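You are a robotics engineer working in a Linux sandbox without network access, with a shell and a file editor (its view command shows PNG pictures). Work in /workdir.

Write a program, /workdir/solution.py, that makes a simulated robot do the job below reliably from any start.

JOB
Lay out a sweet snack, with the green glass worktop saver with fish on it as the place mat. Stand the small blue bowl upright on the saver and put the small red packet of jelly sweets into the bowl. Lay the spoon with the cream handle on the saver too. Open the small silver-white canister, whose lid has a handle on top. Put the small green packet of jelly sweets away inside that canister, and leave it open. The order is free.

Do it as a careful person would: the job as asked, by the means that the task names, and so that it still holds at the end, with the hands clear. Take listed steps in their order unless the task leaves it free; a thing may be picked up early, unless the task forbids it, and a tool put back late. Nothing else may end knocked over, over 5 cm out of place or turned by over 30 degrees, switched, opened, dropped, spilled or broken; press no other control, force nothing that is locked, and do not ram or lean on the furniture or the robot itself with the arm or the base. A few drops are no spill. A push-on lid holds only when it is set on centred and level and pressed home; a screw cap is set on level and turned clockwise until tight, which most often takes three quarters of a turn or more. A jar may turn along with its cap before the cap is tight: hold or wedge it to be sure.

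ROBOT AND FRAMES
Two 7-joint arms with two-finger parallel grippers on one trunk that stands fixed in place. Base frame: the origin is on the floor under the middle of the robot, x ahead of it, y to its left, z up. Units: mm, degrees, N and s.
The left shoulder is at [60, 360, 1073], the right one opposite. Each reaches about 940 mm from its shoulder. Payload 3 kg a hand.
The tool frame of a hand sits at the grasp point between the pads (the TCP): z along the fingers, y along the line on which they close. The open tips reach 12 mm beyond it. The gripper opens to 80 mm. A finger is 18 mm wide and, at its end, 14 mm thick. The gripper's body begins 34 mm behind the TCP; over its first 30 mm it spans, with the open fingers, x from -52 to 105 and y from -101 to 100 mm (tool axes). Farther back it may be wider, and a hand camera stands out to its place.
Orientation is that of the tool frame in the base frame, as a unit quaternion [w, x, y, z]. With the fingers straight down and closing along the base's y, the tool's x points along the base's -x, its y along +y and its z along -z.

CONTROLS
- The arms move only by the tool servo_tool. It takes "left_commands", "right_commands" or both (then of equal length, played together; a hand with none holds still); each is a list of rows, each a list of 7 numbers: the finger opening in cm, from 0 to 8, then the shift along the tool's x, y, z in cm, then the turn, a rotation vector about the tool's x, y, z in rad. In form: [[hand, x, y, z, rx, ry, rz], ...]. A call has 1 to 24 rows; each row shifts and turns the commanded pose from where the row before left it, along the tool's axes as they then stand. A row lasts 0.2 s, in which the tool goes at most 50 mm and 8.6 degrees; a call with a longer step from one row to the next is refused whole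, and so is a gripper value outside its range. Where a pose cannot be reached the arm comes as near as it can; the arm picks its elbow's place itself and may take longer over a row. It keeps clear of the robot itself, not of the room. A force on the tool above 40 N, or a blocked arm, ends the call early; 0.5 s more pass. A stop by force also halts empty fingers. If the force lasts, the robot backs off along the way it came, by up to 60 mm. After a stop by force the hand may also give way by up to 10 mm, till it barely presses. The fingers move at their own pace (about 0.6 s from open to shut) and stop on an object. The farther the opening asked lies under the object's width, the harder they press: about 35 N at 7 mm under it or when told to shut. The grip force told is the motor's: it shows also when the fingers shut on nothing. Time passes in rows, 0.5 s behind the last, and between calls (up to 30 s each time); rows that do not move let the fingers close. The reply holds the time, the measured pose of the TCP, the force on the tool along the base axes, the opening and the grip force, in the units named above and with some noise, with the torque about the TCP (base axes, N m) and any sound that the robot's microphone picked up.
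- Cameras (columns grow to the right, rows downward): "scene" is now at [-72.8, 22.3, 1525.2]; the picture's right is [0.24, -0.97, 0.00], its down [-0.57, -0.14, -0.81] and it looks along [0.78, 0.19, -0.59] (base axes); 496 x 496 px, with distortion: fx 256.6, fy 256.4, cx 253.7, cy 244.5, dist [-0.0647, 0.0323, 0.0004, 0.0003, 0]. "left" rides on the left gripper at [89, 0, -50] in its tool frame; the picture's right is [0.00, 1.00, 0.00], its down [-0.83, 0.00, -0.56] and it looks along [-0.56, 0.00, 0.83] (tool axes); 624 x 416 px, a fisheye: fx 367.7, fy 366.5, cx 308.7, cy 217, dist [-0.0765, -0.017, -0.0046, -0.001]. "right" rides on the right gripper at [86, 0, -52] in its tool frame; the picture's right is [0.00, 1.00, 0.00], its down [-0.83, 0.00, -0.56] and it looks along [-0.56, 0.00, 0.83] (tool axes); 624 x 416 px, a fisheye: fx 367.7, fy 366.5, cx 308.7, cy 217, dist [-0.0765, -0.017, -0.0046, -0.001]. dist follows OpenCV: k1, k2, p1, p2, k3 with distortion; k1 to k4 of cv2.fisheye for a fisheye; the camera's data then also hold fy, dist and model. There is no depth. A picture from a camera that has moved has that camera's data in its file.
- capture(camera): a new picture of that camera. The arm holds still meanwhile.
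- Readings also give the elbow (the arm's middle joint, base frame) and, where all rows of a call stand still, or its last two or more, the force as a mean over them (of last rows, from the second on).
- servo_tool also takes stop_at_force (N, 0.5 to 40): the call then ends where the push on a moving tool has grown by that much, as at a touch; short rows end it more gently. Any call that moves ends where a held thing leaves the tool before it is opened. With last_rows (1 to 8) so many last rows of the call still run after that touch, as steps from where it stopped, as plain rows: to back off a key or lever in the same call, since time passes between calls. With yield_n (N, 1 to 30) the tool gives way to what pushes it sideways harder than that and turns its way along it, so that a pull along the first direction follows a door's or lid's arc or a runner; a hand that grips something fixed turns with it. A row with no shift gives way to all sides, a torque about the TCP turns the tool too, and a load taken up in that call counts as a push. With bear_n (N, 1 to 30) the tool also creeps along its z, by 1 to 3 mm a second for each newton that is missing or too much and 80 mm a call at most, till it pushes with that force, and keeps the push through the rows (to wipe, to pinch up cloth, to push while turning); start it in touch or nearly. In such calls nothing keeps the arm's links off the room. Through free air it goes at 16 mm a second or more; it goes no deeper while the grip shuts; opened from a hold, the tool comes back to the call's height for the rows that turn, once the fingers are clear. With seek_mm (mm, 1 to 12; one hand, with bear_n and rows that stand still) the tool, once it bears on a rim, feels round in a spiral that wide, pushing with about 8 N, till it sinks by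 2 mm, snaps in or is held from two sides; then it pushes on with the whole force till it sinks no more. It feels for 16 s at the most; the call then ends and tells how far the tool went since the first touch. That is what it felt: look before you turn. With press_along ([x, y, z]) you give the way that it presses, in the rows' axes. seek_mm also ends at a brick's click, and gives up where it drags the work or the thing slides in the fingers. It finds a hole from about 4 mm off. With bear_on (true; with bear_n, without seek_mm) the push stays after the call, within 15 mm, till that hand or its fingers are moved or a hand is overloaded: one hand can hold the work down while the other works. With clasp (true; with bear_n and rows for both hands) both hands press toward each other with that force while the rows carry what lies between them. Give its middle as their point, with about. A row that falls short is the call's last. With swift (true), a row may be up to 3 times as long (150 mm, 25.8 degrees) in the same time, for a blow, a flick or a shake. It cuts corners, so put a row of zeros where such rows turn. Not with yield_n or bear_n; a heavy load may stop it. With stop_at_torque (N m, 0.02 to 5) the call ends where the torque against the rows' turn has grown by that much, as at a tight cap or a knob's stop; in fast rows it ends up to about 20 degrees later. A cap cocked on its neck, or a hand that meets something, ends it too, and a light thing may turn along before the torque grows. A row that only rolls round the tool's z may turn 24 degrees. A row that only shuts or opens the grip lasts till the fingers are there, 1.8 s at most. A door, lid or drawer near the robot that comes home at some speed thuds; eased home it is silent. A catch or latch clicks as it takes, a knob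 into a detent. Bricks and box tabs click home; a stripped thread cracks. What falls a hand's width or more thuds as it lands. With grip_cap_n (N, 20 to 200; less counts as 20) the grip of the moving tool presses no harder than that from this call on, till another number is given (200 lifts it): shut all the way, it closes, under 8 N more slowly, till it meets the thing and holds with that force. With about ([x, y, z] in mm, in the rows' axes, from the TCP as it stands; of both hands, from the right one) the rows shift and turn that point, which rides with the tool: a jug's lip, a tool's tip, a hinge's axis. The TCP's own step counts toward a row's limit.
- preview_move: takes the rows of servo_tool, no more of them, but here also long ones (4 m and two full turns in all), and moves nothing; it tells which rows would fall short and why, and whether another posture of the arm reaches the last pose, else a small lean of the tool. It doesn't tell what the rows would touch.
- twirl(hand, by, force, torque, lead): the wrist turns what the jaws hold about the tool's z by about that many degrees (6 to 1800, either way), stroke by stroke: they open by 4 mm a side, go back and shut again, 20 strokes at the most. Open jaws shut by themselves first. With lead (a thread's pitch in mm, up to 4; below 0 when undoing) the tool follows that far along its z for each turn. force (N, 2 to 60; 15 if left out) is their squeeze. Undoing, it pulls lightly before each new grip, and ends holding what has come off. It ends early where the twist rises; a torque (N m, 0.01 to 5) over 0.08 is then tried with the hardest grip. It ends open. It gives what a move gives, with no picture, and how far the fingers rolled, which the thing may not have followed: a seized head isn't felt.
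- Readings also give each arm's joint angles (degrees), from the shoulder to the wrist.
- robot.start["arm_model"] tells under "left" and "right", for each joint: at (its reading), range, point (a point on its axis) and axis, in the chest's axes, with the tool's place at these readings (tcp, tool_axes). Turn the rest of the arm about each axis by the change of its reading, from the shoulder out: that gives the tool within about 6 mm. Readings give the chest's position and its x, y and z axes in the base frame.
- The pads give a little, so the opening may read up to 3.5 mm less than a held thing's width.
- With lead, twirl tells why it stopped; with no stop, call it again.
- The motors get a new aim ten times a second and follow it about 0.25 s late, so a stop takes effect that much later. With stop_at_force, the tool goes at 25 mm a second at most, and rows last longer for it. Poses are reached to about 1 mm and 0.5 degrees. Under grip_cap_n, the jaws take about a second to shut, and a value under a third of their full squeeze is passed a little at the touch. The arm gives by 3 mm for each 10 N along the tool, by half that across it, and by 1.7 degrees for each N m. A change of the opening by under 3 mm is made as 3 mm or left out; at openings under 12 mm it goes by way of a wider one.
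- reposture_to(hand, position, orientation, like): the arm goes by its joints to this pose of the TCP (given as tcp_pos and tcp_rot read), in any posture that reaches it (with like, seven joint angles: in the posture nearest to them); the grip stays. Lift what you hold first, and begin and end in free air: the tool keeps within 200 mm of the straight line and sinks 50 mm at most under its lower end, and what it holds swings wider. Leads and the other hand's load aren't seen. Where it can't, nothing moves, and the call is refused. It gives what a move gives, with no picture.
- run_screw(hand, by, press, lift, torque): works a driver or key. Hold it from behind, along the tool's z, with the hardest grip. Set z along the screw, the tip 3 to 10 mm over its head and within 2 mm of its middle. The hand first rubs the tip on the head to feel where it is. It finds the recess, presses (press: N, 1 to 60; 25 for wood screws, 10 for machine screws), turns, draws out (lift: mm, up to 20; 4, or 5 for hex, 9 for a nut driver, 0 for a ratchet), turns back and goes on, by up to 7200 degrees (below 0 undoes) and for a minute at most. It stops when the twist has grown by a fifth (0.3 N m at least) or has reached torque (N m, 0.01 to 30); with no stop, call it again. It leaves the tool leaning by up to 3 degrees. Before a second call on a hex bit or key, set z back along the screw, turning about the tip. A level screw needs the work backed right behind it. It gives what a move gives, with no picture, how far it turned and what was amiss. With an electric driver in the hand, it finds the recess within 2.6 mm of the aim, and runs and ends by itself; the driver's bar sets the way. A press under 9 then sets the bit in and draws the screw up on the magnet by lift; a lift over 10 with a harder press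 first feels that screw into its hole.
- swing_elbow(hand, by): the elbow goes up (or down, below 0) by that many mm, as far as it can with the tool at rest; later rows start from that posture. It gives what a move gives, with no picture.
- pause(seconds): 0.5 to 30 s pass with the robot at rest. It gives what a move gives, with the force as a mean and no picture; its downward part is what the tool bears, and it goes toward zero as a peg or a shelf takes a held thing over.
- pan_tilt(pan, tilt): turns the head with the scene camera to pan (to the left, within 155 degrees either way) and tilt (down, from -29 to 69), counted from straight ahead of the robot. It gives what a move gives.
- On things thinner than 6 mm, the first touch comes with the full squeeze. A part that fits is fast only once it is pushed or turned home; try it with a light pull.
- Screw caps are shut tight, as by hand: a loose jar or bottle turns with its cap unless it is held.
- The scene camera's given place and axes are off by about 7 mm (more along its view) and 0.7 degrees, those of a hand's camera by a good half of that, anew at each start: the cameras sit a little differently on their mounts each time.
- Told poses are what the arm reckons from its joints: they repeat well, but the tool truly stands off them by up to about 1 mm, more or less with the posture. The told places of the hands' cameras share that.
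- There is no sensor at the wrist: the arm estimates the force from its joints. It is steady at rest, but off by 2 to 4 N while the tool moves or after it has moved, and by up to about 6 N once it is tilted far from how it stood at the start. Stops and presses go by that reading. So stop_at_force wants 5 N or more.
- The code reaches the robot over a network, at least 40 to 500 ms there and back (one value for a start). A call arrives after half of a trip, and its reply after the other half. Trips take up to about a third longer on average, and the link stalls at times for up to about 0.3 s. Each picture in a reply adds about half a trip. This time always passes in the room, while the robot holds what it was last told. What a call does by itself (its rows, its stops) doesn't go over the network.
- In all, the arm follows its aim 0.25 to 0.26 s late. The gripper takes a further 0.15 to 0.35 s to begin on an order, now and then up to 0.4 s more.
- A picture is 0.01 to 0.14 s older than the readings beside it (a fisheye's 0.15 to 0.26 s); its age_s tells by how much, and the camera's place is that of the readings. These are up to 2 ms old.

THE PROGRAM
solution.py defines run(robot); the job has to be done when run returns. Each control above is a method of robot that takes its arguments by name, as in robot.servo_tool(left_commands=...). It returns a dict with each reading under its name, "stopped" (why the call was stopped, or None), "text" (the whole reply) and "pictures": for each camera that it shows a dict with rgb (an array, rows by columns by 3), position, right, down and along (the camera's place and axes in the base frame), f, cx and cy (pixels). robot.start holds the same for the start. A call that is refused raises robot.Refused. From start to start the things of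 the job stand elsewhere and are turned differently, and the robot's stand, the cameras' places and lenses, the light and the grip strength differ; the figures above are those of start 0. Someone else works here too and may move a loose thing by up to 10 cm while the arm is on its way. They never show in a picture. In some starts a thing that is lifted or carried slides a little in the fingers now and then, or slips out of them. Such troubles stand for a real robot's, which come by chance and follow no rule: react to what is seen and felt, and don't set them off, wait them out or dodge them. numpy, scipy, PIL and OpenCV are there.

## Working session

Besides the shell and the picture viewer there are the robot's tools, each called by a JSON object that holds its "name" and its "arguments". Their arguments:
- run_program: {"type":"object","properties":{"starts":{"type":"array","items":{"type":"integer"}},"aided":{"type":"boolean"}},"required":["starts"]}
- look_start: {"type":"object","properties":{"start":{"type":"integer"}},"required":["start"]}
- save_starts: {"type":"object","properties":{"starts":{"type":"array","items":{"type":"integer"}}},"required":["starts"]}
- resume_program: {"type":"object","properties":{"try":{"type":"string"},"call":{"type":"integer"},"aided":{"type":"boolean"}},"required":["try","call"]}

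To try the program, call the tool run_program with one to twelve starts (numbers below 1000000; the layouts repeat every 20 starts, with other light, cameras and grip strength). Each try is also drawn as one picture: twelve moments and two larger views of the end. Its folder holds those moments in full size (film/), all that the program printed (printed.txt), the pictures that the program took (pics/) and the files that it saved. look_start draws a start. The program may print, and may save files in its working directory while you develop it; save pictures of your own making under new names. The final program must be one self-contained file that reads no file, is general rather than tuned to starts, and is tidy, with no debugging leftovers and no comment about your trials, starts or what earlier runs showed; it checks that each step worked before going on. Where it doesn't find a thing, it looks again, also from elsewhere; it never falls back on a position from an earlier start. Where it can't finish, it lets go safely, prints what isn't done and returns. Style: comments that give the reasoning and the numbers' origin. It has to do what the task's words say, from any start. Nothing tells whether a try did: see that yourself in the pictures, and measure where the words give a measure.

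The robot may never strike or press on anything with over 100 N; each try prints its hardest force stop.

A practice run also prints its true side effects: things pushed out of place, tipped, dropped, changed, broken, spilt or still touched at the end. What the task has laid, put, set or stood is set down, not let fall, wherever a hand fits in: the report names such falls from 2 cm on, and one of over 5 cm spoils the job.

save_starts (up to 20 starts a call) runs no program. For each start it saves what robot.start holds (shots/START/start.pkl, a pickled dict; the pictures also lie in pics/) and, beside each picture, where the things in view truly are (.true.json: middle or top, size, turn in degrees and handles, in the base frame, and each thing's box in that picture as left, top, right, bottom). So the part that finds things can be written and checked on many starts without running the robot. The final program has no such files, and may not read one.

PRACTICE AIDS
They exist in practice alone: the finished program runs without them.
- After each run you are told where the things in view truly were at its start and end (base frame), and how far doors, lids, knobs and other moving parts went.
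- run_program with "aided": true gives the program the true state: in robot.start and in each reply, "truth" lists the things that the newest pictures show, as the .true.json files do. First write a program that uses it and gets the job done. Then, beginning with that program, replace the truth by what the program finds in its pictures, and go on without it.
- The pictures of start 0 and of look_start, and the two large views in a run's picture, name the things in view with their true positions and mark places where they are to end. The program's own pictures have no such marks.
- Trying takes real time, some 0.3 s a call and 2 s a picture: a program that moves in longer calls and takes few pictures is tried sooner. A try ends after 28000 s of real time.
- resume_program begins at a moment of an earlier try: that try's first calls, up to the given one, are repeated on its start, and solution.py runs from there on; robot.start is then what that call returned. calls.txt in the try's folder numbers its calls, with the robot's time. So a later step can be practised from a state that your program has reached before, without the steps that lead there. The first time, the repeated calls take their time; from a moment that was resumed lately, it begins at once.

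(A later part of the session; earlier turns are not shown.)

```bash
cd /workdir; cat src/e_job.py; cat dev/build.sh dev/wrap.py
```

```text
# ---------------------------------------------------------------- the job

Goal = namedtuple("Goal", "words needs met step")

# Tilted by 42 degrees and 370 mm up, above all that stands there, a hand's camera sees the
# worktop from its front edge to its back row.  These are places for it, by x and y.
LOOKOUTS = ((630, -90), (660, 280), (700, 60), (580, -230), (690, 430), (570, 140), (700, -140))
PARKED = (520, 470)


def lookout(arm, x, y):
    """The camera side faces outward, a little toward the middle of the last joint's range."""
    return np.array([x, y, TOP + 370, heading(np.array([x, y]) - arm.shoulder[:2]) / 2 + 12 * arm.sign, 42, 0])


class Job:
    def __init__(self, robot):
        self.robot = robot
        self.arms = [Arm(robot, "left"), Arm(robot, "right")]
        self.active = self.arms[1]
        self.things = {}
        self.ranges = {}              # from how far each thing's place was measured
        self.fresh = set()            # things seen since there was last a reason to doubt their place
        self.lost = set()             # things that are not where they were last seen
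        self.steps = 0
        self.goals = (
            Goal("lay the spoon on the saver", ("saver", "spoon"), partial(self.lies_on_saver, "spoon"), self.lay_spoon),
            Goal("stand the bowl on the saver", ("saver", "bowl"), partial(self.lies_on_saver, "bowl"), self.stand_bowl),
            Goal("put the red packet into the bowl", ("bowl", "red packet"),
                 partial(self.is_in, "red packet", "bowl"), self.serve_red),
            Goal("put the green packet into the canister", ("green packet",),
                 partial(self.is_in, "green packet", "canister"), self.store_green),
            Goal("open the canister", (), partial(is_open, self.things), self.open_canister))

    # Looking

    def look(self, arm):
        """Bring the things up to date from a new picture.  Gives those that it shows."""
        picture = self.robot.capture(camera=arm.side)["pictures"][arm.side]
        view = View(picture, arm.pose, arm.width, arm.camera_shift)
        if arm.holding:
            view.hide(arm.load.out_of(arm.pose))
        found = sightings(view, self.things, arm.holding, self.lost)
        for name, solid in found.items():
            distance = length(solid.centre - view.eye)
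            # A view from farther off is less exact, by about 2 % of its range, so it only tells of moves.
            if distance < 1.2 * self.ranges.get(name, np.inf) or apart(solid, self.things[name]) > 6 + distance / 50:
                self.things[name], self.ranges[name] = solid, distance
        if "canister" in found and "lid" not in found and not is_open(self.things):
            del self.things["lid"]    # the mouth shows, so the lid is elsewhere
            self.ranges.pop("lid", None)
        self.fresh.update(found)
        self.lost -= self.fresh
        return found

    def look_from(self, x, y):
        """With the hand that is at work, unless the place is well over on the other's side."""
        arm = self.active if self.active.sign * y > -130 else self.other(self.active)
        self.travel(arm, arm.drawn_in(lookout(arm, x, y)))
        arm.unwind()
        self.look(arm)

    def locate(self, name):
        """Make sure of where a thing is: look over its last place, then from every lookout."""
        if name in self.things and name not in self.fresh:
            x, y, _ = self.things[name].centre
            self.look_from(np.clip(x - 50, 600, 700), y)
        for x, y in LOOKOUTS:
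            if name not in self.fresh:
                self.lost.add(name)
                self.look_from(x, y)
        if name not in self.fresh:
            raise Impasse(f"the {name} is nowhere to be seen")

    # Moving things

    def other(self, arm):
        return self.arms[arm is self.arms[0]]

    def park(self, arm):
        pose = lookout(arm, PARKED[0], arm.sign * PARKED[1])
        if arm.miss(pose) > 30:
            arm.follow(route(self.things, arm, pose))

    def travel(self, arm, goal):
        self.park(self.other(arm))
        self.active = arm
        arm.follow(route(self.things, arm, goal))

    def take(self, name, grasps_of, places_for):
        """Grasp a thing so that it can go to one of the places.  Gives the arm, or None if none can."""
        plan = transfer(self.things, name, self.arms, grasps_of, places_for)
        if plan is None:
            return None
        size, grasps = self.things[name].size, grasps_of(self.things[name])
        for _ in range(4):            # it may have been moved while the hand was on its way
            arm = plan.arm
            self.travel(arm, plan.hover)
            arm.grip(grasps.opening)
            self.fresh.discard(name)
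            self.look(arm)
            self.locate(name)
            plan = (self.things[name].size == size).all() and transfer(self.things, name, self.arms, grasps_of, places_for)
            if not plan:
                raise Setback(f"the {name} lies otherwise than it seemed")
            if plan.arm is arm and arm.miss(plan.hover) < POISED:
                break
        else:
            raise Setback(f"the {name} keeps changing its place")

        del self.ranges[name]
        self.fresh.discard(name)
        arm.follow([line(arm.pose, shifted(plan.pose, back=HOVER / 2))])
        if arm.feel(plan.pose):
            arm.feel(plan.pose, step=2.0, force=8.0)       # a stop by noise does not come twice
        if arm.miss(plan.pose) < 7:
            arm.grip(0)
            if -3.5 < arm.width - grasps.width < 3.5 + grasps.width / 20:     # a packet may still sit askew
                arm.holding, arm.load = name, as_held(self.things[name], arm.pose)
                return arm
        arm.grip(grasps.opening)
        arm.follow([line(arm.pose, plan.hover)])
        raise Setback(f"the {arm.side} hand did not get hold of the {name}")

    def choose_place(self, arm, places_for, suits):
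        """The best place for the load; one that `suits` the next step goes before the others."""
        others = without(self.things, arm.holding)
        places = places_for(others, arm.load)
        tried, enough = [], time.process_time() + 20
        for plan in islice(placings(others, arm, arm.load, arm.width, places), 600):
            if tried and time.process_time() > enough:
                break
            if all(length(plan.pose - other.pose) > 35 for other in tried):
                if suits({**others, arm.holding: arm.load.out_of(plan.pose).footed(UP)}):
                    return plan, places
                tried.append(plan)
        if not tried:
            raise Setback(f"there is no room for the {arm.holding}")
        return tried[0], places

    def put(self, arm, places_for, suits=bool):
        name = arm.holding
        plan, places = self.choose_place(arm, places_for, suits)
        for _ in range(4):            # the place may have changed on the way, and so may the hold
            self.travel(arm, plan.hover)
            seen = self.look(arm)
            for back, up in ((70, 30), (110, 120)):       # from here the load hides less of the vessel
                if places.vessel and places.vessel not in seen:
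                    self.travel(arm, arm.drawn_in(plan.hover + (*(up * UP - back * toward(plan.hover[3])), 0, 0, 0)))
                    seen = self.look(arm)
            if places.vessel and places.vessel not in seen:
                self.fresh.discard(places.vessel)
                raise Setback(f"the {places.vessel} is no longer there")
            plan, places = self.choose_place(arm, places_for, suits)
            if arm.miss(plan.hover) < 40 or length(arm.pose[:2] - plan.hover[:2]) < 15:
                break
        else:
            raise Setback(f"the place for the {name} keeps changing")

        arm.follow([line(arm.pose, plan.hover)])
        if places.vessel == "canister":       # the packet cannot be lowered till it touches
            goal, step, slack = plan.pose, 5.0, 8
        else:
            goal, step, slack = shifted(plan.pose, up=-14), 2.5, 20
        if arm.feel(goal, step, 5.0) and arm.pose[2] > plan.pose[2] + 5:
            arm.feel(goal, 2.0, 8.0)
        if arm.pose[2] > plan.pose[2] + slack:
            arm.follow([line(arm.pose, plan.hover)])
            raise Setback(f"the {name} met something on its way down")
        self.let_go(arm, release_opening(arm.width, places))

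    def let_go(self, arm, opening):
        self.things[arm.holding], arm.holding = arm.load.out_of(arm.pose).footed(UP), None
        arm.grip(opening)
        clear = shifted(arm.pose, back=RETREAT)
        arm.feel(shifted(arm.pose, back=25), force=10.0)
        arm.follow([line(arm.pose, clear)])

    def move(self, name, grasps_of, places_for, suits=bool):
        arm = self.take(name, grasps_of, places_for)
        if arm:
            self.put(arm, places_for, suits)
        return bool(arm)

    def bring(self, name, grasps_of, places_for, suits=bool):
        """Move a thing to its place or, where no hand can do that at once, to where one can."""
        handier = self.allows(name, grasps_of, places_for)
        any_grasps = level_grasps if name in PACKETS else grasps_of
        if self.move(name, grasps_of, places_for, suits):
            return
        if not self.move(name, any_grasps, aside, handier):
            self.slide_out(name, any_grasps)
        elif not handier(self.things):
            raise Impasse(f"there is no handy place for the {name}")

    def allows(self, name, grasps_of, places_for, gone=None):
        """A test of whether an arrangement of things allows that move, once `gone` is out of the way."""
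        return lambda things: transfer(without(things, gone), name, self.arms, grasps_of, places_for, 1) is not None

    def slide_out(self, name, grasps_of):
        """Draw a low thing away from its neighbours with the shut fingertips on its back."""
        plan = self.things[name].size[2] < 35 and sliding(self.things, name, self.arms, grasps_of)
        if not plan:
            raise Impasse(f"no hand can get at the {name}")
        arm = plan[0].arm
        self.travel(arm, plan[0].hover)
        arm.grip(0)
        self.fresh.discard(name)
        self.look(arm)
        plan = name in self.fresh and sliding(self.things, name, [arm], grasps_of)
        if not plan or arm.miss(plan[0].hover) > POISED:
            raise Setback(f"the {name} lies otherwise than it seemed")
        move, shift = plan
        del self.ranges[name]
        self.fresh.discard(name)
        arm.follow([line(arm.pose, shifted(move.pose, back=25))])
        if arm.feel(shifted(move.pose, up=-8), 2.5, 5.0) and arm.miss(move.pose) < 8:
            down = -tool_axes(arm.pose)[2]
            arm.send(line(arm.pose, arm.pose + (*shift, 0, 0, 0), 6.0), bear_n=8, press_along=down.tolist())
        arm.follow([line(arm.pose, shifted(arm.pose, back=40))])

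    def free_hands(self):
        """After a setback, set down what is still held: on a free spot, or else on what is below."""
        for arm in self.arms:
            try:
                if arm.holding:
                    self.put(arm, aside)
            except Setback:
                if arm.holding:
                    arm.feel(shifted(arm.pose, up=TOP - arm.pose[2]))
                    self.let_go(arm, min(arm.width + 8, 80))

    # The goals and the steps toward them

    def lies_on_saver(self, name):
        return self.things["saver"].inset(self.things[name].corners()).min() > 2

    def is_in(self, name, vessel):
        return apart(self.things[name], self.things[vessel]) < 35 and self.things[name].centre[2] < self.things[vessel].top

    def lay_spoon(self):
        """First of all, since beside the bowl there would be little room for the hand."""
        self.bring("spoon", spoon_grasps, partial(on_saver, home=(0, 100)))

    def stand_bowl(self):
        self.bring("bowl", bowl_grasps, partial(on_saver, home=(-20, -60)))

    def serve_red(self):
        if self.things["red packet"].size[2] == PACKET[0]:        # on its end it would stick out
            self.bring("red packet", tipping_grasps, tipped_aside)
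        else:
            self.bring("red packet", level_grasps, in_bowl)

    def store_green(self):
        """Lying flat, the packet is as wide as the mouth, so it is first stood on its end."""
        if self.things["green packet"].size[2] < PACKET[0]:
            self.bring("green packet", tipping_grasps, tipped_aside, self.allows("green packet", top_grasps, in_canister, "lid"))
        elif not is_open(self.things):
            self.open_canister(self.allows("green packet", top_grasps, in_canister))
        else:
            self.bring("green packet", top_grasps, in_canister)

    def open_canister(self, suits=bool):
        try:
            self.bring("lid", lid_grasps, aside, suits)
        finally:
            self.fresh.discard("canister")

    def work_at(self, goal):
        """Step toward a goal until a picture shows it met, or until it has failed too often."""
        for _ in range(10):
            try:
                for name in ("worktop", "canister", *goal.needs):     # the canister is tall enough to be hit
                    self.locate(name)
                if goal.met():
                    return True
                self.steps += 1
                goal.step()
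            except Setback as setback:
                print(f"Setback: {setback}.")
                self.free_hands()
                if isinstance(setback, Impasse):
                    break
        return False

    def do(self):
        """Gives the goals that are not met."""
        for x, y in LOOKOUTS[:2]:
            self.look_from(x, y)
        for _ in range(4):            # done only when a fresh look at everything finds nothing to do
            self.steps = 0
            unmet = [goal for goal in self.goals if not self.work_at(goal)]
            if not self.steps:
                break
            self.fresh &= {"worktop"}
        for arm in self.arms:
            self.park(arm)
        return unmet


def run(robot):
    unmet = Job(robot).do()
    for goal in unmet:
        print(f"Not done: {goal.words}.")
    if not unmet:
        print("The snack is laid out and the green packet is in the open canister.")
#!/bin/bash
# build.sh final | dev HELP VERBOSE
cd /workdir
cat src/*.py > solution.py
if [ "$1" = dev ]; then
  { echo; echo "HELP=$2; VERBOSE=$3; LAY=$(cat dev/layouts.json)"; cat dev/truthlib.py dev/wrap.py; } >> solution.py
fi
python3 -m py_compile solution.py && rm -rf __pycache__


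# ======== development wrapper ========
import pickle, time
np.set_printoptions(suppress=True,linewidth=200,legacy='1.25')
class GiveUp(Exception): pass
class Spy:
    def __init__(s,r): s.r=r; s.start=r.start; s.Refused=r.Refused; s.n=0; s.truth=None; s.last=r.start
    def capture(s,camera):
        rep=s.r.capture(camera=camera); s.n+=1; s.truth=rep.get('truth'); s.pic=rep['pictures'][camera]; s.cam=camera; return rep
    def servo_tool(s,**k):
        if s.last['time']>650 or time.process_time()>600: raise GiveUp
        rep=s.r.servo_tool(**k); s.n+=1; s.last=rep; a='left' if 'left_commands' in k else 'right'
        if rep['stopped'] or VERBOSE:
            print(f"   #{s.n} t{rep['time']:.0f} {a[0]} rows {len(k[a+'_commands'])} {'g' if 'stop_at_force' in k else ''} p {np.round(rep[a+'_tcp_pos'],1)} q {np.round(rep[a+'_joint angles']).astype(int)} w {rep[a+'_width']} F {rep[a+'_ft_force']} {(rep['stopped'] or '')[:110]}")
        return rep
    def reposture_to(s,**k):
        a=k['hand']
        try: rep=s.r.reposture_to(**k)
        except s.Refused as e: print('   REFUSED',e); raise
        s.n+=1; s.last=rep; print(f"   #{s.n} t{rep['time']:.0f} REPOSTURE {a} q {np.round(rep[a+'_joint angles']).astype(int)} {rep[a+'_tcp_pos']} {rep['stopped']}"); return rep
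_sight=sightings; _run=run; _look=Job.look; _take=Job.take; _let=Job.let_go
PK={}
def tthings():
    if not SPY.truth: return {},[]
    th,pk=true_things(SPY.truth,None)
    if 'corner' not in PK:
        for lay in LAY.values():
            if any(list(t['centre'][:2])==lay['red'] for t in SPY.start['truth'] if t['name']=='jelly packet'):
                PK['corner']=lay['corner']; PK['red packet']=np.array([*lay['red'],925.])
                PK['green packet']=[np.array(t['centre']) for t in SPY.start['truth'] if t['name']=='jelly packet' and list(t['centre'][:2])!=lay['red']][0]
    for a in JOB.arms:
        if a.holding in PACKETS: PK[a.holding]=a.load.out_of(a.pose).centre
    from itertools import permutations
    best=min(permutations(PACKETS,len(pk)),key=lambda ns:sum(length(PK[n]-t['centre']) for n,t in zip(ns,pk)))
    for n,t in zip(best,pk):
        PK[n]=np.array(t['centre']); h=t['foot_top_z'][1]-t['foot_top_z'][0]
        th[n]=Solid(t['centre'],LIES[0 if h<55 else 1 if h<75 else 2],turn(2,t['yaw']+(90 if h>=75 else 0))); th[n].tilt=t['tilt']
    if 'canister' in th and 'lid' not in th and not PK.get('off'):
        th['lid']=Solid.standing(*th['canister'].centre[:2],1031,LID,rounded=True)
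    return th,pk
def sightings(view,known,held,lost):
    t0=time.process_time(); th,_=tthings(); arm=[a for a in JOB.arms if a.side==SPY.cam][0]
    if held=='lid': PK['off']=True
    dump=lambda d:{n:(o.centre,o.size,o.axes,o.rounded,o.wall) for n,o in d.items()}
    rec=dict(pic=SPY.pic,pose=arm.pose,width=arm.width,shift=arm.camera_shift,held=held,lost=set(lost),known=dump(known),load=dump({'l':arm.load}) if held else None,truth=dump(th),raw=SPY.truth,corner=PK.get('corner'))
    found=_sight(view,known,held,lost); rec['found']=dump(found); pickle.dump(rec,open(f'view{SPY.n:03d}.pkl','wb'))
    msg=[]
    if 'worktop' in found: msg.append(f"corner {found['worktop'].corners().min(0)[:2]} vs {PK.get('corner')}")
    if HELP and 'worktop' not in known and th: found.update(fixtures(*PK['corner']))
    for n in ('saver','bowl','spoon','red packet','green packet','lid','canister','bottle top','jar'):
        f,t=found.get(n),th.get(n)
        if n==held:
            if t is not None: msg.append(f"HELD {n} {(arm.load.out_of(arm.pose).centre-t.centre).round()} tilt {[r['tilt'] for r in SPY.truth if r['centre']==t.centre.round().tolist()]}")
            continue
        bad=f is None
        if f is not None and t is not None:
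            e=f.centre-t.centre; ey=0 if f.rounded else wrap(f.yaw-t.yaw) if n=='spoon' else wrap(2*(f.yaw-t.yaw))/2
            bad=length(e)>14 or (abs(ey)>12 and f.size[2]<80) or (f.size!=t.size).any()
            if n in PACKETS and f.rounded: bad=length(e[:2])>35
            msg.append(f"{n[:5]}{'!!' if bad else ''} {e[0]:.0f},{e[1]:.0f}"+(f",z{e[2]:.0f}" if abs(e[2])>2 else '')+('' if f.rounded else f" {ey:.0f}d"))
        elif f is not None: msg.append(f"{n[:5]} at {f.centre.round().astype(int)}"+('' if f.rounded else f' {f.yaw:.0f}d'))
        if HELP and bad and t is not None and (f is not None or n not in JOB.fresh or (held and n in('bowl','canister'))):
            uv=view.pixels(t.centre)
            if f is not None or (abs(uv-view.MIDDLE)<(330,200)).all(): found[n]=t; msg.append(f'[{n[:5]} given]')
    print(f" LOOK #{SPY.n} {arm.side[0]} {arm.pose.round().astype(int)} cpu {time.process_time()-t0:.1f}: "+' | '.join(msg))
    return found
def take(self,name,*a):
    arm=_take(self,name,*a); print('TAKE',name,arm and (arm.side,arm.pose.round(1),arm.width),'t',SPY.last['time']); return arm
def let_go(self,arm,opening):
    print('PUT',arm.holding,arm.side,arm.pose.round(1),'foot',round(arm.load.out_of(arm.pose).foot,1),'F',SPY.last[arm.side+'_ft_force'])
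    if arm.holding in PACKETS: PK[arm.holding]=arm.load.out_of(arm.pose).centre
    _let(self,arm,opening)
Job.take=take; Job.let_go=let_go; _init=Job.__init__
def init(self,robot):
    global JOB; JOB=self; _init(self,robot)
Job.__init__=init
def run(robot):
    global SPY; SPY=Spy(robot)
    with suppress(GiveUp): _run(SPY)
    print('END t',SPY.last['time'],'cpu',time.process_time())
```

```bash
cd /workdir; for s in 3 6 11 15 17; do echo "=== $s"; grep -E "Setback|!!|REPOSTURE|REFUSED|TAKE|PUT|END|Not done|snack|stopped" runs/010_start$s/printed.txt | cut -c1-230; done
```

```text
=== 3
TAKE spoon ('left', array([598.1,  74.4, 923.4,  89.4,   0.1,  -0.2]), 13.3) t 47.6
Setback: there is no room for the spoon.
   #20 t54 l rows 3 g p [598.1  74.4 923.4] q [ 51  22 -24 114  12  46 -71] w 13.3 F [0.5, 0.0, 1.0] stopped in row 2 (left hand): the force on the tool changed by as much as was asked; the commanded pose now li
PUT spoon left [598.1  74.4 923.4  89.4   0.1  -0.2] foot 910.0 F [0.5, 0.0, 1.0]
TAKE spoon ('left', array([597.2,  73.7, 923.7,  89.4,   0. ,  -0.2]), 13.3) t 75.4
   #35 t85 l rows 16 g p [712.  286.8 929.8] q [ 42  34 -40 101  26  54 -10] w 13.3 F [1.9, -0.1, 0.7] stopped in row 13 (left hand): the force on the tool changed by as much as was asked; the commanded pose now l
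PUT spoon left [712.  286.8 929.8 179.5  -0.3  -0.3] foot 915.4 F [1.9, -0.1, 0.7]
TAKE bowl ('left', array([834.8, 391. , 957.5,  89.9,   0.3, -21.2]), 6.4) t 110.8
   #52 t123 l rows 16 g p [621.7 404.5 967.5] q [  47    7  -50  137   18   18 -108] w 6.3 F [-0.1, 0.4, -0.7] stopped in row 11 (left hand): the force on the tool changed by as much as was asked; the commanded pose now l
PUT bowl left [621.7 404.5 967.5  90.4   0.4 -21.2] foot 919.9 F [-0.1, 0.4, -0.7]
 LOOK #57 l [ 641  406 1280   15   42    0] cpu 1.3: saver -2,3 0d | bowl -0,3 | spoon -2,2 -0d | red p 2,6 0d | green!! 3,16 -0d | bottl 0,4 | jar at [985 274 985]
Setback: the left hand did not get hold of the red packet.
TAKE red packet ('left', array([826.5,  87.7, 931.5,  42. ,  23.9,   0.1]), 59.8) t 162.2
   #77 t176 l rows 6 g p [693.9 410.1 959.1] q [  42   23  -45  122    0   23 -139] w 59.8 F [-1.3, 0.0, 3.9] stopped in row 3 (left hand): the force on the tool changed by as much as was asked; the commanded pose now li
PUT red packet left [693.9 410.1 959.1  40.   24.2   0.1] foot 937.3 F [-1.3, 0.0, 3.9]
 LOOK #82 l [ 645  410 1280   14   42    0] cpu 1.2: saver -1,1 0d | bowl -0,3 | spoon -1,2 -0d | red p -0,2,z-7 | green!! 4,15 0d | bottl 1,4 | jar at [985 274 985]
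TAKE green packet ('right', array([630. , -67.7, 927.3, -68.2,  45. ,   0.1]), 59.9) t 198.9
   #93 t210 r rows 16 g p [678.2 -43.1 986. ] q [-25  56  62  83  -3  68 -96] w 59.9 F [-0.9, -1.7, -0.1] stopped in row 7 (right hand): the force on the tool changed by as much as was asked; the commanded pose now l
   #94 t211 r rows 14 g p [678.2 -43.2 986. ] q [-25  56  62  83  -3  68 -96] w 59.9 F [-0.9, 0.1, 0.2] stopped in row 3 (right hand): the force on the tool changed by as much as was asked; the commanded pose now l
PUT green packet right [678.2 -43.2 986.  -59.7 -45.    0.3] foot 923.1 F [-0.9, 0.1, 0.2]
TAKE lid ('right', array([ 921.6, -100. , 1073.3,   20.2,   42. ,    0.1]), 20.2) t 230.2
   #110 t245 r rows 16 g p [632.   90.2 951.9] q [  7  37  40 101 -85  44 -82] w 20.2 F [1.0, 0.9, 1.2] stopped in row 13 (right hand): the force on the tool changed by as much as was asked; the commanded pose now 
PUT lid right [632.   90.2 951.9  -0.   41.9   0. ] foot 909.5 F [1.0, 0.9, 1.2]
TAKE green packet ('right', array([678.1, -41.7, 992.4,  28.9,  40.2,   0. ]), 30.0) t 263.9
PUT green packet right [ 923.2  -96.5 1036.    19.7   40.3   -0. ] foot 953.6 F [1.1, -0.2, -0.2]
The snack is laid out and the green packet is in the open canister.
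END t 291.1 cpu 56.594950132
=== 6
TAKE spoon None t 21.7
TAKE spoon None t 21.7
   #12 t42 l rows 14 g p [598.5  30.6 930.9] q [ 41  24 -10 108   5  48 -17] w 0.0 F [0.8, 0.0, 0.1] stopped in row 14 (left hand): the force on the tool changed by as much as was asked; the commanded pose now l
TAKE spoon ('left', array([581.8, -39. , 925.9,  78.2,  11.6,   0.3]), 13.1) t 77.8
   #33 t93 l rows 16 g p [629.4 425.9 932.3] q [  15   12  -21  130    4   26 -174] w 13.1 F [-1.9, 0.2, -1.2] stopped in row 12 (left hand): the force on the tool changed by as much as was asked; the commanded pose now l
PUT spoon left [629.4 425.9 932.3  15.   12.    0.5] foot 916.1 F [-1.9, 0.2, -1.2]
TAKE bowl ('left', array([835.6, 350.6, 957.2,  89.7,   0.2, -21. ]), 6.5) t 114.6
   #48 t124 l rows 16 g p [604.5 263.2 963.3] q [ 33   4 -23 138 -22  21 -45] w 6.5 F [-1.9, 0.8, -2.5] stopped in row 12 (left hand): the force on the tool changed by as much as was asked; the commanded pose now l
PUT bowl left [604.5 263.2 963.3 105.3   0.4 -20.9] foot 915.6 F [-1.9, 0.8, -2.5]
TAKE red packet None t 133.2
Setback: the right hand did not get hold of the red packet.
TAKE red packet None t 162.9
TAKE red packet ('right', array([715.8, -97.1, 931.2, -96.4, -12.3,  -0.1]), 62.6) t 179.7
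   #73 t231 r rows 16 g p [ 794.2 -124.6  931.5] q [ 12  47   6  71   8  58 -68] w 62.5 F [2.8, 0.9, 1.4] stopped in row 13 (right hand): the force on the tool changed by as much as was asked; the commanded pose now 
PUT red packet right [ 794.2 -124.6  931.5  -99.7  -11.9   -0. ] foot 910.2 F [2.8, 0.9, 1.4]
Setback: there is no handy place for the red packet.
TAKE green packet ('left', array([ 593.7, -131.4,  928.6,   -2. ,   45.3,    0.1]), 59.8) t 258.2
   #89 t277 l rows 16 g p [ 587.5 -109.7  973. ] q [ 84  32 -45 111 -37  18  83] w 59.8 F [-0.4, -0.2, -0.9] stopped in row 13 (left hand): the force on the tool changed by as much as was asked; the commanded pose now l
PUT green packet left [ 587.5 -109.7  973.   180.2  -44.7    0.2] foot 910.4 F [-0.4, -0.2, -0.9]
 LOOK #95 l [ 600 -110 1281   -8   42    0] cpu 0.9: saver -2,-0 -1d | bowl -0,-6 | spoon!! -66,-23 -178d | red p -1,-1 1d | green 2,-2 83d | lid 0,-3 | canis 0,-3 | bottl at [798 171 931] | jar at [989 230 985]
TAKE lid ('right', array([ 725.3,   15.7, 1073.1,  -10.1,   20.2,   -0.2]), 19.6) t 310.9
   #109 t332 r rows 16 g p [ 680.2 -174.5  952. ] q [ 23  35 -12  84  18  80  25] w 19.6 F [-0.1, -0.8, 1.5] stopped in row 13 (right hand): the force on the tool changed by as much as was asked; the commanded pose now 
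PUT lid right [ 680.2 -174.5  952.  -199.8   20.4   -0.3] foot 909.7 F [-0.1, -0.8, 1.5]
TAKE green packet ('right', array([ 590.9, -110.3,  991.8,  -90.8,    8. ,    0.3]), 29.7) t 362.2
PUT green packet right [ 725.3   16.5 1017.7   20.2    8.    -0. ] foot 935.8 F [0.3, 0.6, -1.0]
TAKE red packet None t 391.9
TAKE red packet ('right', array([ 795.3, -123.3,  931.9,  -91.7,    0.2,    0. ]), 59.8) t 416.6
   #141 t420 r rows 24  p [ 794.5 -123.6 1024.1] q [ 18  48   0  53   0  79 -70] w 0.0 F [0.7, 4.7, -0.9] stopped in row 5 (right hand): the held thing left the tool; the commanded pose is now the measured one
Setback: the red packet slipped out of the right hand.
TAKE red packet None t 423.5
TAKE red packet ('right', array([ 795.7, -129.1,  931.4,  -93.4,   -0.2,   -0. ]), 59.8) t 443.4
   #154 t458 r rows 16 g p [594.  -36.4 931.4] q [  18   23   15  110   -8   48 -124] w 59.8 F [1.4, 1.4, 0.3] stopped in row 12 (right hand): the force on the tool changed by as much as was asked; the commanded pose now 
PUT red packet right [594.  -36.4 931.4 -19.8  -0.1  -0. ] foot 910.0 F [1.4, 1.4, 0.3]
TAKE red packet ('left', array([600.7, -38.5, 931.3, 160.5,   0.1,   0. ]), 59.8) t 484.7
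   #171 t502 l rows 6 g p [659.6 287.3 957.4] q [ 20  17 -14 114   5  50 -16] w 59.8 F [-0.2, 0.3, -0.1] stopped in row 4 (left hand): the force on the tool changed by as much as was asked; the commanded pose now li
PUT red packet left [659.6 287.3 957.4 160.    0.   -0.2] foot 935.9 F [-0.2, 0.3, -0.1]
The snack is laid out and the green packet is in the open canister.
END t 521.5 cpu 115.109688202
=== 11
TAKE spoon ('left', array([598.6,  -9.6, 924.3,  90.4,   0.2,   0.4]), 13.0) t 77.6
   #35 t87 l rows 16 g p [670.3 393.3 930.4] q [   0   20   -3  113    1   46 -169] w 13.0 F [-1.9, 0.9, 2.5] stopped in row 12 (left hand): the force on the tool changed by as much as was asked; the commanded pose now l
PUT spoon left [670.3 393.3 930.4  14.8   0.3   0.3] foot 916.0 F [-1.9, 0.9, 2.5]
TAKE bowl ('left', array([836.3, 307.7, 956.7,  89.9,   0.5, -21.2]), 6.2) t 106.9
   #50 t115 l rows 16 g p [603.5 240.  962.5] q [  8   4   3 139 -17  17 -63] w 6.5 F [1.2, -0.2, 0.3] stopped in row 13 (left hand): the force on the tool changed by as much as was asked; the commanded pose now l
PUT bowl left [603.5 240.  962.5  90.1   0.6 -21.4] foot 915.8 F [1.2, -0.2, 0.3]
TAKE red packet ('left', array([716.3, -12. , 931. , 125.1,   0.3,   0. ]), 59.7) t 140.4
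   #65 t152 l rows 24 g p [671.2 243.7 959.4] q [  8  20   3 109  -2  52 -38] w 59.7 F [-0.6, -1.8, 0.2] stopped in row 24 (left hand): the force on the tool changed by as much as was asked; the commanded pose now l
PUT red packet left [671.2 243.7 959.4 129.7   0.6  -0.1] foot 938.1 F [-0.6, -1.8, 0.2]
TAKE green packet None t 161.6
TAKE green packet ('right', array([ 756.6, -193. ,  930.1,    8.8,   -0.4,   -0.3]), 59.9) t 180.0
   #82 t192 r rows 16 g p [678.5   0.7 930.4] q [  31   38   -1   84    1   59 -150] w 59.9 F [-0.1, 0.3, 3.9] stopped in row 12 (right hand): the force on the tool changed by as much as was asked; the commanded pose now 
PUT green packet right [678.5   0.7 930.4   0.1  -0.5  -0.3] foot 910.2 F [-0.1, 0.3, 3.9]
TAKE green packet ('right', array([655.6,  -0.3, 928.1,  -1.7,  45. ,  -0.2]), 59.7) t 212.8
   #97 t226 r rows 16 g p [681.2  -2.1 973.5] q [   4   44   23   77   30   72 -111] w 59.7 F [1.6, 0.8, 1.4] stopped in row 12 (right hand): the force on the tool changed by as much as was asked; the commanded pose now 
PUT green packet right [681.2  -2.1 973.5 -59.9 -44.9  -0.1] foot 911.1 F [1.6, 0.8, 1.4]
TAKE lid ('left', array([ 902.5,   40.9, 1074.5,  -20.6,   41.7,    0.5]), 19.7) t 251.5
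   #114 t265 l rows 16 g p [ 632.5 -131.   953.4] q [  68   37  -30   98  -34   22 -103] w 19.7 F [-2.8, -0.4, 2.3] stopped in row 13 (left hand): the force on the tool changed by as much as was asked; the commanded pose now l
PUT lid left [ 632.5 -131.   953.4   -0.    41.7    0.4] foot 909.8 F [-2.8, -0.4, 2.3]
TAKE green packet ('left', array([675. ,  -3.5, 992.7,  30.4,  39.7,  -0.1]), 29.7) t 286.0
PUT green packet left [ 909.4   37.9 1035.4   -9.8   39.8   -0.5] foot 952.6 F [-0.2, -0.5, -0.7]
The snack is laid out and the green packet is in the open canister.
END t 312.7 cpu 52.113504499
=== 15
   #12 t33 l rows 10 g p [599.   82.7 929.2] q [ 43  20 -16 114   8  47 -68] w 29.8 F [-1.1, -0.3, 1.0] stopped in row 10 (left hand): the force on the tool changed by as much as was asked; the commanded pose now l
   #13 t34 l rows 3 g p [598.5  82.6 929.1] q [ 43  20 -16 114   8  46 -68] w 29.6 F [-1.0, -0.7, 1.0] stopped in row 3 (left hand): the force on the tool changed by as much as was asked; the commanded pose now li
Setback: the left hand did not get hold of the spoon.
TAKE spoon ('left', array([622.4,  -7. , 924.2,  91.2,  -0.2,  -0.3]), 13.3) t 54.7
   #27 t65 l rows 16 g p [626.4 510.1 930.2] q [   5   18  -21  118    9   45 -186] w 13.3 F [-0.4, 1.2, 1.7] stopped in row 12 (left hand): the force on the tool changed by as much as was asked; the commanded pose now l
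PUT spoon left [626.4 510.1 930.2  15.7  -0.   -0.3] foot 915.9 F [-0.4, 1.2, 1.7]
TAKE bowl ('left', array([835.4, 400.3, 958.1,  89.8,   0.3, -21.3]), 6.3) t 82.4
   #42 t90 l rows 16 g p [582.  311.1 965.9] q [ 34   1 -26 138 -32  33  -9] w 5.9 F [-2.7, 0.2, -1.1] stopped in row 12 (left hand): the force on the tool changed by as much as was asked; the commanded pose now l
PUT bowl left [582.  311.1 965.9 137.2   0.3 -21.4] foot 917.8 F [-2.7, 0.2, -1.1]
TAKE red packet None t 99.5
TAKE red packet ('right', array([ 781.2,  -90.2,  931.5, -102.2,    0.2,    0. ]), 59.9) t 115.7
   #57 t123 r rows 16 g p [677.3  -5.1 931.6] q [ 19  38  14  86 -10  58 -44] w 59.9 F [1.5, 0.0, 1.8] stopped in row 12 (right hand): the force on the tool changed by as much as was asked; the commanded pose now 
PUT red packet right [ 677.3   -5.1  931.6 -100.2   -0.     0. ] foot 910.0 F [1.5, 0.0, 1.8]
TAKE red packet ('left', array([680.9,   9.2, 930.9,  80. ,   0.2,  -0.1]), 59.9) t 148.7
   #70 t150 l rows 20  p [ 680.7   10.6 1003.2] q [ 42  34 -17  82  10  66 -76] w 0.0 F [-3.0, 2.2, -1.6] stopped in row 6 (left hand): the held thing left the tool; the commanded pose is now the measured one
Setback: the red packet slipped out of the left hand.
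TAKE red packet ('left', array([679.2,  11. , 931.1,  80.6,   0.1,   0.1]), 59.9) t 167.8
   #83 t181 l rows 6 g p [627.9 367.5 958.7] q [  27   13  -28  121    8   48 -107] w 59.9 F [-1.6, -1.1, 1.4] stopped in row 2 (left hand): the force on the tool changed by as much as was asked; the commanded pose now li
PUT red packet left [627.9 367.5 958.7  79.9  -0.    0.2] foot 937.5 F [-1.6, -1.1, 1.4]
TAKE green packet None t 188.2
TAKE green packet ('right', array([ 806.1, -174.9,  931.5, -133.9,    0.2,    0.3]), 63.1) t 204.4
   #95 t211 r rows 24  p [680.1  24.  956.8] q [23 40 12 78 -9 64 -4] w 53.0 F [0.1, -0.6, 1.2] stopped in row 24 (right hand): the held thing left the tool; the commanded pose is now the measured one
Setback: the green packet slipped out of the right hand.
TAKE green packet ('left', array([639.8,  -3.4, 928.4,  34.1,  45. ,  -0.5]), 59.9) t 236.6
   #111 t249 l rows 16 g p [678.5   8.3 971.4] q [-10  33  40 106  39  26 -91] w 59.9 F [-2.5, 0.8, -0.9] stopped in row 14 (left hand): the force on the tool changed by as much as was asked; the commanded pose now l
PUT green packet left [678.5   8.3 971.4  99.8 -45.   -0.8] foot 908.6 F [-2.5, 0.8, -0.9]
TAKE lid ('left', array([ 869.9,   72.4, 1074.2,   -9.7,   42.1,   -0.5]), 20.3) t 268.8
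   #127 t281 l rows 16 g p [ 632.1 -127.1  958.8] q [ 29  34  16  96 -70  37 -86] w 20.1 F [-2.5, 1.6, 0.8] stopped in row 10 (left hand): the force on the tool changed by as much as was asked; the commanded pose now l
   #128 t283 l rows 10 g p [ 631.8 -127.3  955.3] q [ 30  34  16  96 -70  37 -86] w 20.3 F [-0.9, 2.4, 0.6] stopped in row 6 (left hand): the force on the tool changed by as much as was asked; the commanded pose now li
PUT lid left [ 631.8 -127.3  955.3    0.1   42.1   -0.3] foot 912.0 F [-0.9, 2.4, 0.6]
TAKE green packet ('left', array([679.2,   5.6, 992.2,   9.6,  34.3,   0.2]), 29.8) t 303.3
PUT green packet left [ 874.2   71.4 1032.6  -19.7   34.6   -0.1] foot 950.2 F [-1.9, 1.7, -0.9]
The snack is laid out and the green packet is in the open canister.
END t 328.4 cpu 47.562602811
=== 17
TAKE spoon ('left', array([554.6, -25. , 924.3,  89.4,  -0. ,   0.3]), 13.2) t 66.7
   #31 t77 l rows 16 g p [666.8 185.7 930.4] q [ 36  25 -22 108  13  49   8] w 13.2 F [0.1, 0.8, 1.5] stopped in row 13 (left hand): the force on the tool changed by as much as was asked; the commanded pose now l
PUT spoon left [666.8 185.7 930.4 180.5   0.    0.6] foot 916.0 F [0.1, 0.8, 1.5]
TAKE bowl ('left', array([788.5, 292.4, 957.1,  90. ,  -0. , -21. ]), 6.4) t 102.0
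   #47 t110 l rows 16 g p [603.4 309.7 963.2] q [ 52   4 -46 138 -24  24 -33] w 6.4 F [-1.0, 0.2, -1.3] stopped in row 12 (left hand): the force on the tool changed by as much as was asked; the commanded pose now l
PUT bowl left [603.4 309.7 963.2 119.9   0.1 -21.1] foot 916.0 F [-1.0, 0.2, -1.3]
TAKE red packet None t 119.9
TAKE red packet ('right', array([ 645.8, -245.8,  931. , -137.8,   -0.1,    0. ]), 59.8) t 138.8
   #63 t151 r rows 16 g p [625.3  48.4 931.2] q [ 22  35  17  90 -12  56 -17] w 59.8 F [-0.6, 0.9, 0.9] stopped in row 12 (right hand): the force on the tool changed by as much as was asked; the commanded pose now 
PUT red packet right [ 625.3   48.4  931.2 -120.3   -0.1    0.1] foot 910.2 F [-0.6, 0.9, 0.9]
TAKE red packet ('left', array([614.3,  26.6, 931.7,  59.8,   0.4,  -0.2]), 59.8) t 179.9
   #79 t192 l rows 24 g p [665.6 348.6 959.6] q [  40   22  -42  113   19   51 -131] w 59.8 F [1.1, 1.1, 0.8] stopped in row 24 (left hand): the force on the tool changed by as much as was asked; the commanded pose now l
PUT red packet left [665.6 348.6 959.6  60.3   0.5  -0.1] foot 937.8 F [1.1, 1.1, 0.8]
TAKE green packet None t 200.2
TAKE green packet ('right', array([ 794. , -215.6,  931.8,  -33. ,   -0.1,   -0.1]), 64.3) t 217.4
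   #95 t231 r rows 16 g p [639.1  21.2 931.5] q [  23   34   13   91   -9   56 -142] w 64.3 F [-0.5, 0.6, -0.5] stopped in row 12 (right hand): the force on the tool changed by as much as was asked; the commanded pose now 
PUT green packet right [639.1  21.2 931.5   0.3  -0.1  -0.2] foot 909.6 F [-0.5, 0.6, -0.5]
TAKE green packet ('left', array([585.8,   7.1, 927.5,  17. ,  44.9,   0.1]), 59.8) t 260.0
   #112 t272 l rows 16 g p [610.4  23.3 972.1] q [   8   29   15   99   41   67 -120] w 59.8 F [-0.2, 0.0, 3.7] stopped in row 13 (left hand): the force on the tool changed by as much as was asked; the commanded pose now l
PUT green packet left [610.4  23.3 972.1  59.6 -45.2  -0.4] foot 908.9 F [-0.2, 0.0, 3.7]
TAKE lid ('right', array([ 764. ,  -77.6, 1072.6,  -19.8,   19.7,    0. ]), 19.6) t 299.6
   #128 t310 r rows 16 g p [ 631.  -176.4  951.6] q [  18   12    0  126  -27   28 -119] w 19.6 F [-0.2, -0.1, 0.4] stopped in row 13 (right hand): the force on the tool changed by as much as was asked; the commanded pose now 
PUT lid right [ 631.  -176.4  951.6  -20.    19.9    0.1] foot 909.9 F [-0.2, -0.1, 0.4]
TAKE green packet ('right', array([608.7,  20. , 992. , -30. ,   7.7,  -0.1]), 29.7) t 329.8
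PUT green packet right [ 763.1  -78.8 1016.8   10.1    8.1   -0.3] foot 934.5 F [0.0, 1.6, -2.3]
The snack is laid out and the green packet is in the open canister.
END t 356.0 cpu 50.98838378
```

```bash
cd /workdir; head -45 runs/010_start3/printed.txt | cut -c1-260
```

```text
   #1 t6 l rows 24  p [ 520.5  470.2 1280.9] q [  28  -44  -31  136  -44   47 -145] w 79.9 F [1.5, 0.6, 3.1] 
   #2 t9 r rows 14  p [ 546.5 -118.6 1317.5] q [ 22  10  14  70 -21 112 -61] w 79.9 F [0.6, -1.3, -0.7] 
   #3 t13 r rows 14  p [ 630.7  -91.  1280.6] q [  19   -7    9  110  -27   41 -138] w 79.9 F [0.4, 0.2, 0.7] 
 LOOK #4 r [ 631  -91 1281    1   42    0] cpu 1.7: corner [ 539. -267.] vs [533, -272] | saver -0,8 -1d | bowl -2,1 | red p -2,3 -0d | green 0,4 0d | lid -3,2 | canis -3,2 | bottl at [798 219 931] | jar at [991 277 985]
   #5 t18 r rows 12  p [ 519.2 -470.3 1279. ] q [   8  -39  -17  138  -27   40 -156] w 79.9 F [0.2, -0.3, -1.1] 
   #6 t20 l rows 8  p [ 661.3  280.7 1279.5] q [  42  -14  -29  116  -31   40 -143] w 79.9 F [0.1, 0.6, 0.5] 
 LOOK #7 l [ 661  281 1280    9   42    0] cpu 1.8: saver -1,2 1d | bowl -1,3 | red p 2,4 0d | green 5,8 0d | bottl 0,2
   #8 t25 l rows 11  p [ 629.5  -89.9 1279.2] q [  56   12  -16   86  -26   49 -134] w 79.9 F [1.0, 0.1, 0.8] 
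 LOOK #9 l [ 630  -90 1279   -8   42    0] cpu 1.4: bowl -0,-3 | red p 1,0 -0d | green 4,1 0d | lid 1,1 | canis 1,1 | bottl at [801 216 931] | jar at [993 276 985]
   #10 t29 l rows 11  p [ 658.5  280.4 1278.1] q [  43  -15  -31  117  -32   39 -143] w 79.9 F [1.9, 2.0, 2.1] 
 LOOK #11 l [ 658  280 1278    8   42    0] cpu 1.6: saver -1,3 1d | bowl -1,4 | red p 2,5 0d | green 5,10 0d | bottl 0,4
   #12 t33 l rows 8  p [ 701.3   58.7 1279.6] q [  48    8  -22   93  -22   44 -141] w 79.9 F [0.7, -1.2, 0.6] 
 LOOK #13 l [ 701   59 1280    0   42    0] cpu 1.8: saver -0,-0 -0d | bowl 1,0 | spoon 1,1 -0d | red p 1,0 0d | lid 2,1 | canis 2,1 | bottl 1,1 | jar at [986 273 985]
   #14 t40 l rows 15  p [ 601.6   75.4 1014.1] q [ 51  15 -25 109   8  57 -68] w 79.9 F [-0.6, -2.0, 2.0] 
   #15 t41 l rows 1  p [ 601.7   75.  1014.4] q [ 51  15 -25 109   8  57 -68] w 30.2 F [-0.2, -2.0, 1.9] 
 LOOK #16 l [ 602   75 1014   89    0    0] cpu 0.6: spoon -1,2 -0d | red p -4,1 0d
   #17 t44 l rows 3  p [598.   75.  968.6] q [ 50  18 -24 112  10  52 -69] w 30.2 F [0.6, 0.0, 1.7] 
   #18 t46 l rows 9 g p [598.   74.3 923.5] q [ 51  22 -24 114  12  46 -71] w 30.2 F [0.0, -0.8, 1.3] 
   #19 t48 l rows 1  p [598.1  74.4 923.4] q [ 51  22 -24 114  12  46 -71] w 13.3 F [0.3, -0.7, 1.3] 
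TAKE spoon ('left', array([598.1,  74.4, 923.4,  89.4,   0.1,  -0.2]), 13.3) t 47.6
Setback: there is no room for the spoon.
   #20 t54 l rows 3 g p [598.1  74.4 923.4] q [ 51  22 -24 114  12  46 -71] w 13.3 F [0.5, 0.0, 1.0] stopped in row 2 (left hand): the force on the tool changed by as much as was asked; the commanded pose now li
PUT spoon left [598.1  74.4 923.4  89.4   0.1  -0.2] foot 910.0 F [0.5, 0.0, 1.0]
   #21 t55 l rows 1  p [598.1  74.4 923.4] q [ 51  22 -24 114  12  46 -71] w 21.3 F [0.3, -0.3, 1.0] 
   #22 t56 l rows 6 g p [597.8  75.  948.3] q [ 51  20 -25 113  11  49 -70] w 21.3 F [-0.2, 0.4, 0.9] 
   #23 t58 l rows 3  p [597.7  74.4 994. ] q [ 51  16 -25 111   8  54 -68] w 21.3 F [1.0, -0.5, 0.6] 
   #24 t61 l rows 15  p [ 599.9   96.5 1279.4] q [  59  -13  -26  114  -37   45 -131] w 21.3 F [1.5, -0.2, 0.8] 
 LOOK #25 l [ 600   96 1279   -1   42    0] cpu 1.4: saver -1,1 -0d | bowl -1,0 | spoon 0,3 -1d | red p -2,1 0d | green 0,5 0d | lid -2,3 | canis -2,3 | bottl -2,1
   #26 t68 l rows 15  p [ 598.8   74.9 1014.4] q [ 50  15 -24 110   7  57 -67] w 21.3 F [1.1, -0.3, 1.7] 
   #27 t69 l rows 1  p [ 599.    75.  1014.5] q [ 50  15 -24 110   7  57 -67] w 30.2 F [0.9, -0.1, 2.2] 
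 LOOK #28 l [ 599   75 1014   89    0    0] cpu 0.8: spoon -1,2 -1d | red p -5,1 0d
   #29 t72 l rows 3  p [596.1  74.  969.5] q [ 52  18 -25 112  10  52 -69] w 30.2 F [0.3, -0.3, 1.9] 
   #30 t74 l rows 10 g p [597.2  73.8 923.7] q [ 50  22 -24 114  12  46 -71] w 30.2 F [1.3, -2.2, 1.1] 
   #31 t75 l rows 1  p [597.2  73.7 923.7] q [ 51  22 -24 114  12  46 -71] w 13.3 F [1.2, -2.3, 1.1] 
TAKE spoon ('left', array([597.2,  73.7, 923.7,  89.4,   0. ,  -0.2]), 13.3) t 75.4
   #32 t81 l rows 23  p [711.1 286.4 955.6] q [ 42  32 -42 100  25  58  -9] w 13.3 F [-0.1, -1.4, 1.0] 
 LOOK #33 l [711 286 956 180   0   0] cpu 0.2: HELD spoon [-1. -0.  1.] tilt [0]
   #34 t82 l rows 2  p [711.2 286.7 955.1] q [ 43  32 -42 101  25  57  -9] w 13.3 F [0.5, -0.4, 0.4] 
   #35 t85 l rows 16 g p [712.  286.8 929.8] q [ 42  34 -40 101  26  54 -10] w 13.3 F [1.9, -0.1, 0.7] stopped in row 13 (left hand): the force on the tool changed by as much as was asked; the commanded pose now l
PUT spoon left [712.  286.8 929.8 179.5  -0.3  -0.3] foot 915.4 F [1.9, -0.1, 0.7]
   #36 t87 l rows 1  p [710.9 286.4 929.7] q [ 41  34 -40 101  26  55 -10] w 39.3 F [1.0, -0.6, 0.3] 
   #37 t88 l rows 5 g p [710.8 286.5 954.6] q [ 42  32 -41 100  24  57  -9] w 39.3 F [1.2, 0.0, 1.5] 
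   #38 t89 l rows 3  p [711.3 286.6 999.8] q [ 43  29 -42  98  21  62  -7] w 39.3 F [1.0, -1.7, 1.0] 
   #39 t93 l rows 14  p [ 674.4  287.1 1139.9] q [ 43  16 -35  91 -11  80 -74] w 39.3 F [1.5, 0.2, 0.7] 
   #40 t96 l rows 14  p [ 640.2  286.7 1279.9] q [  52  -20  -37  119  -40   43 -138] w 39.3 F [0.9, 0.1, 0.4] 
```

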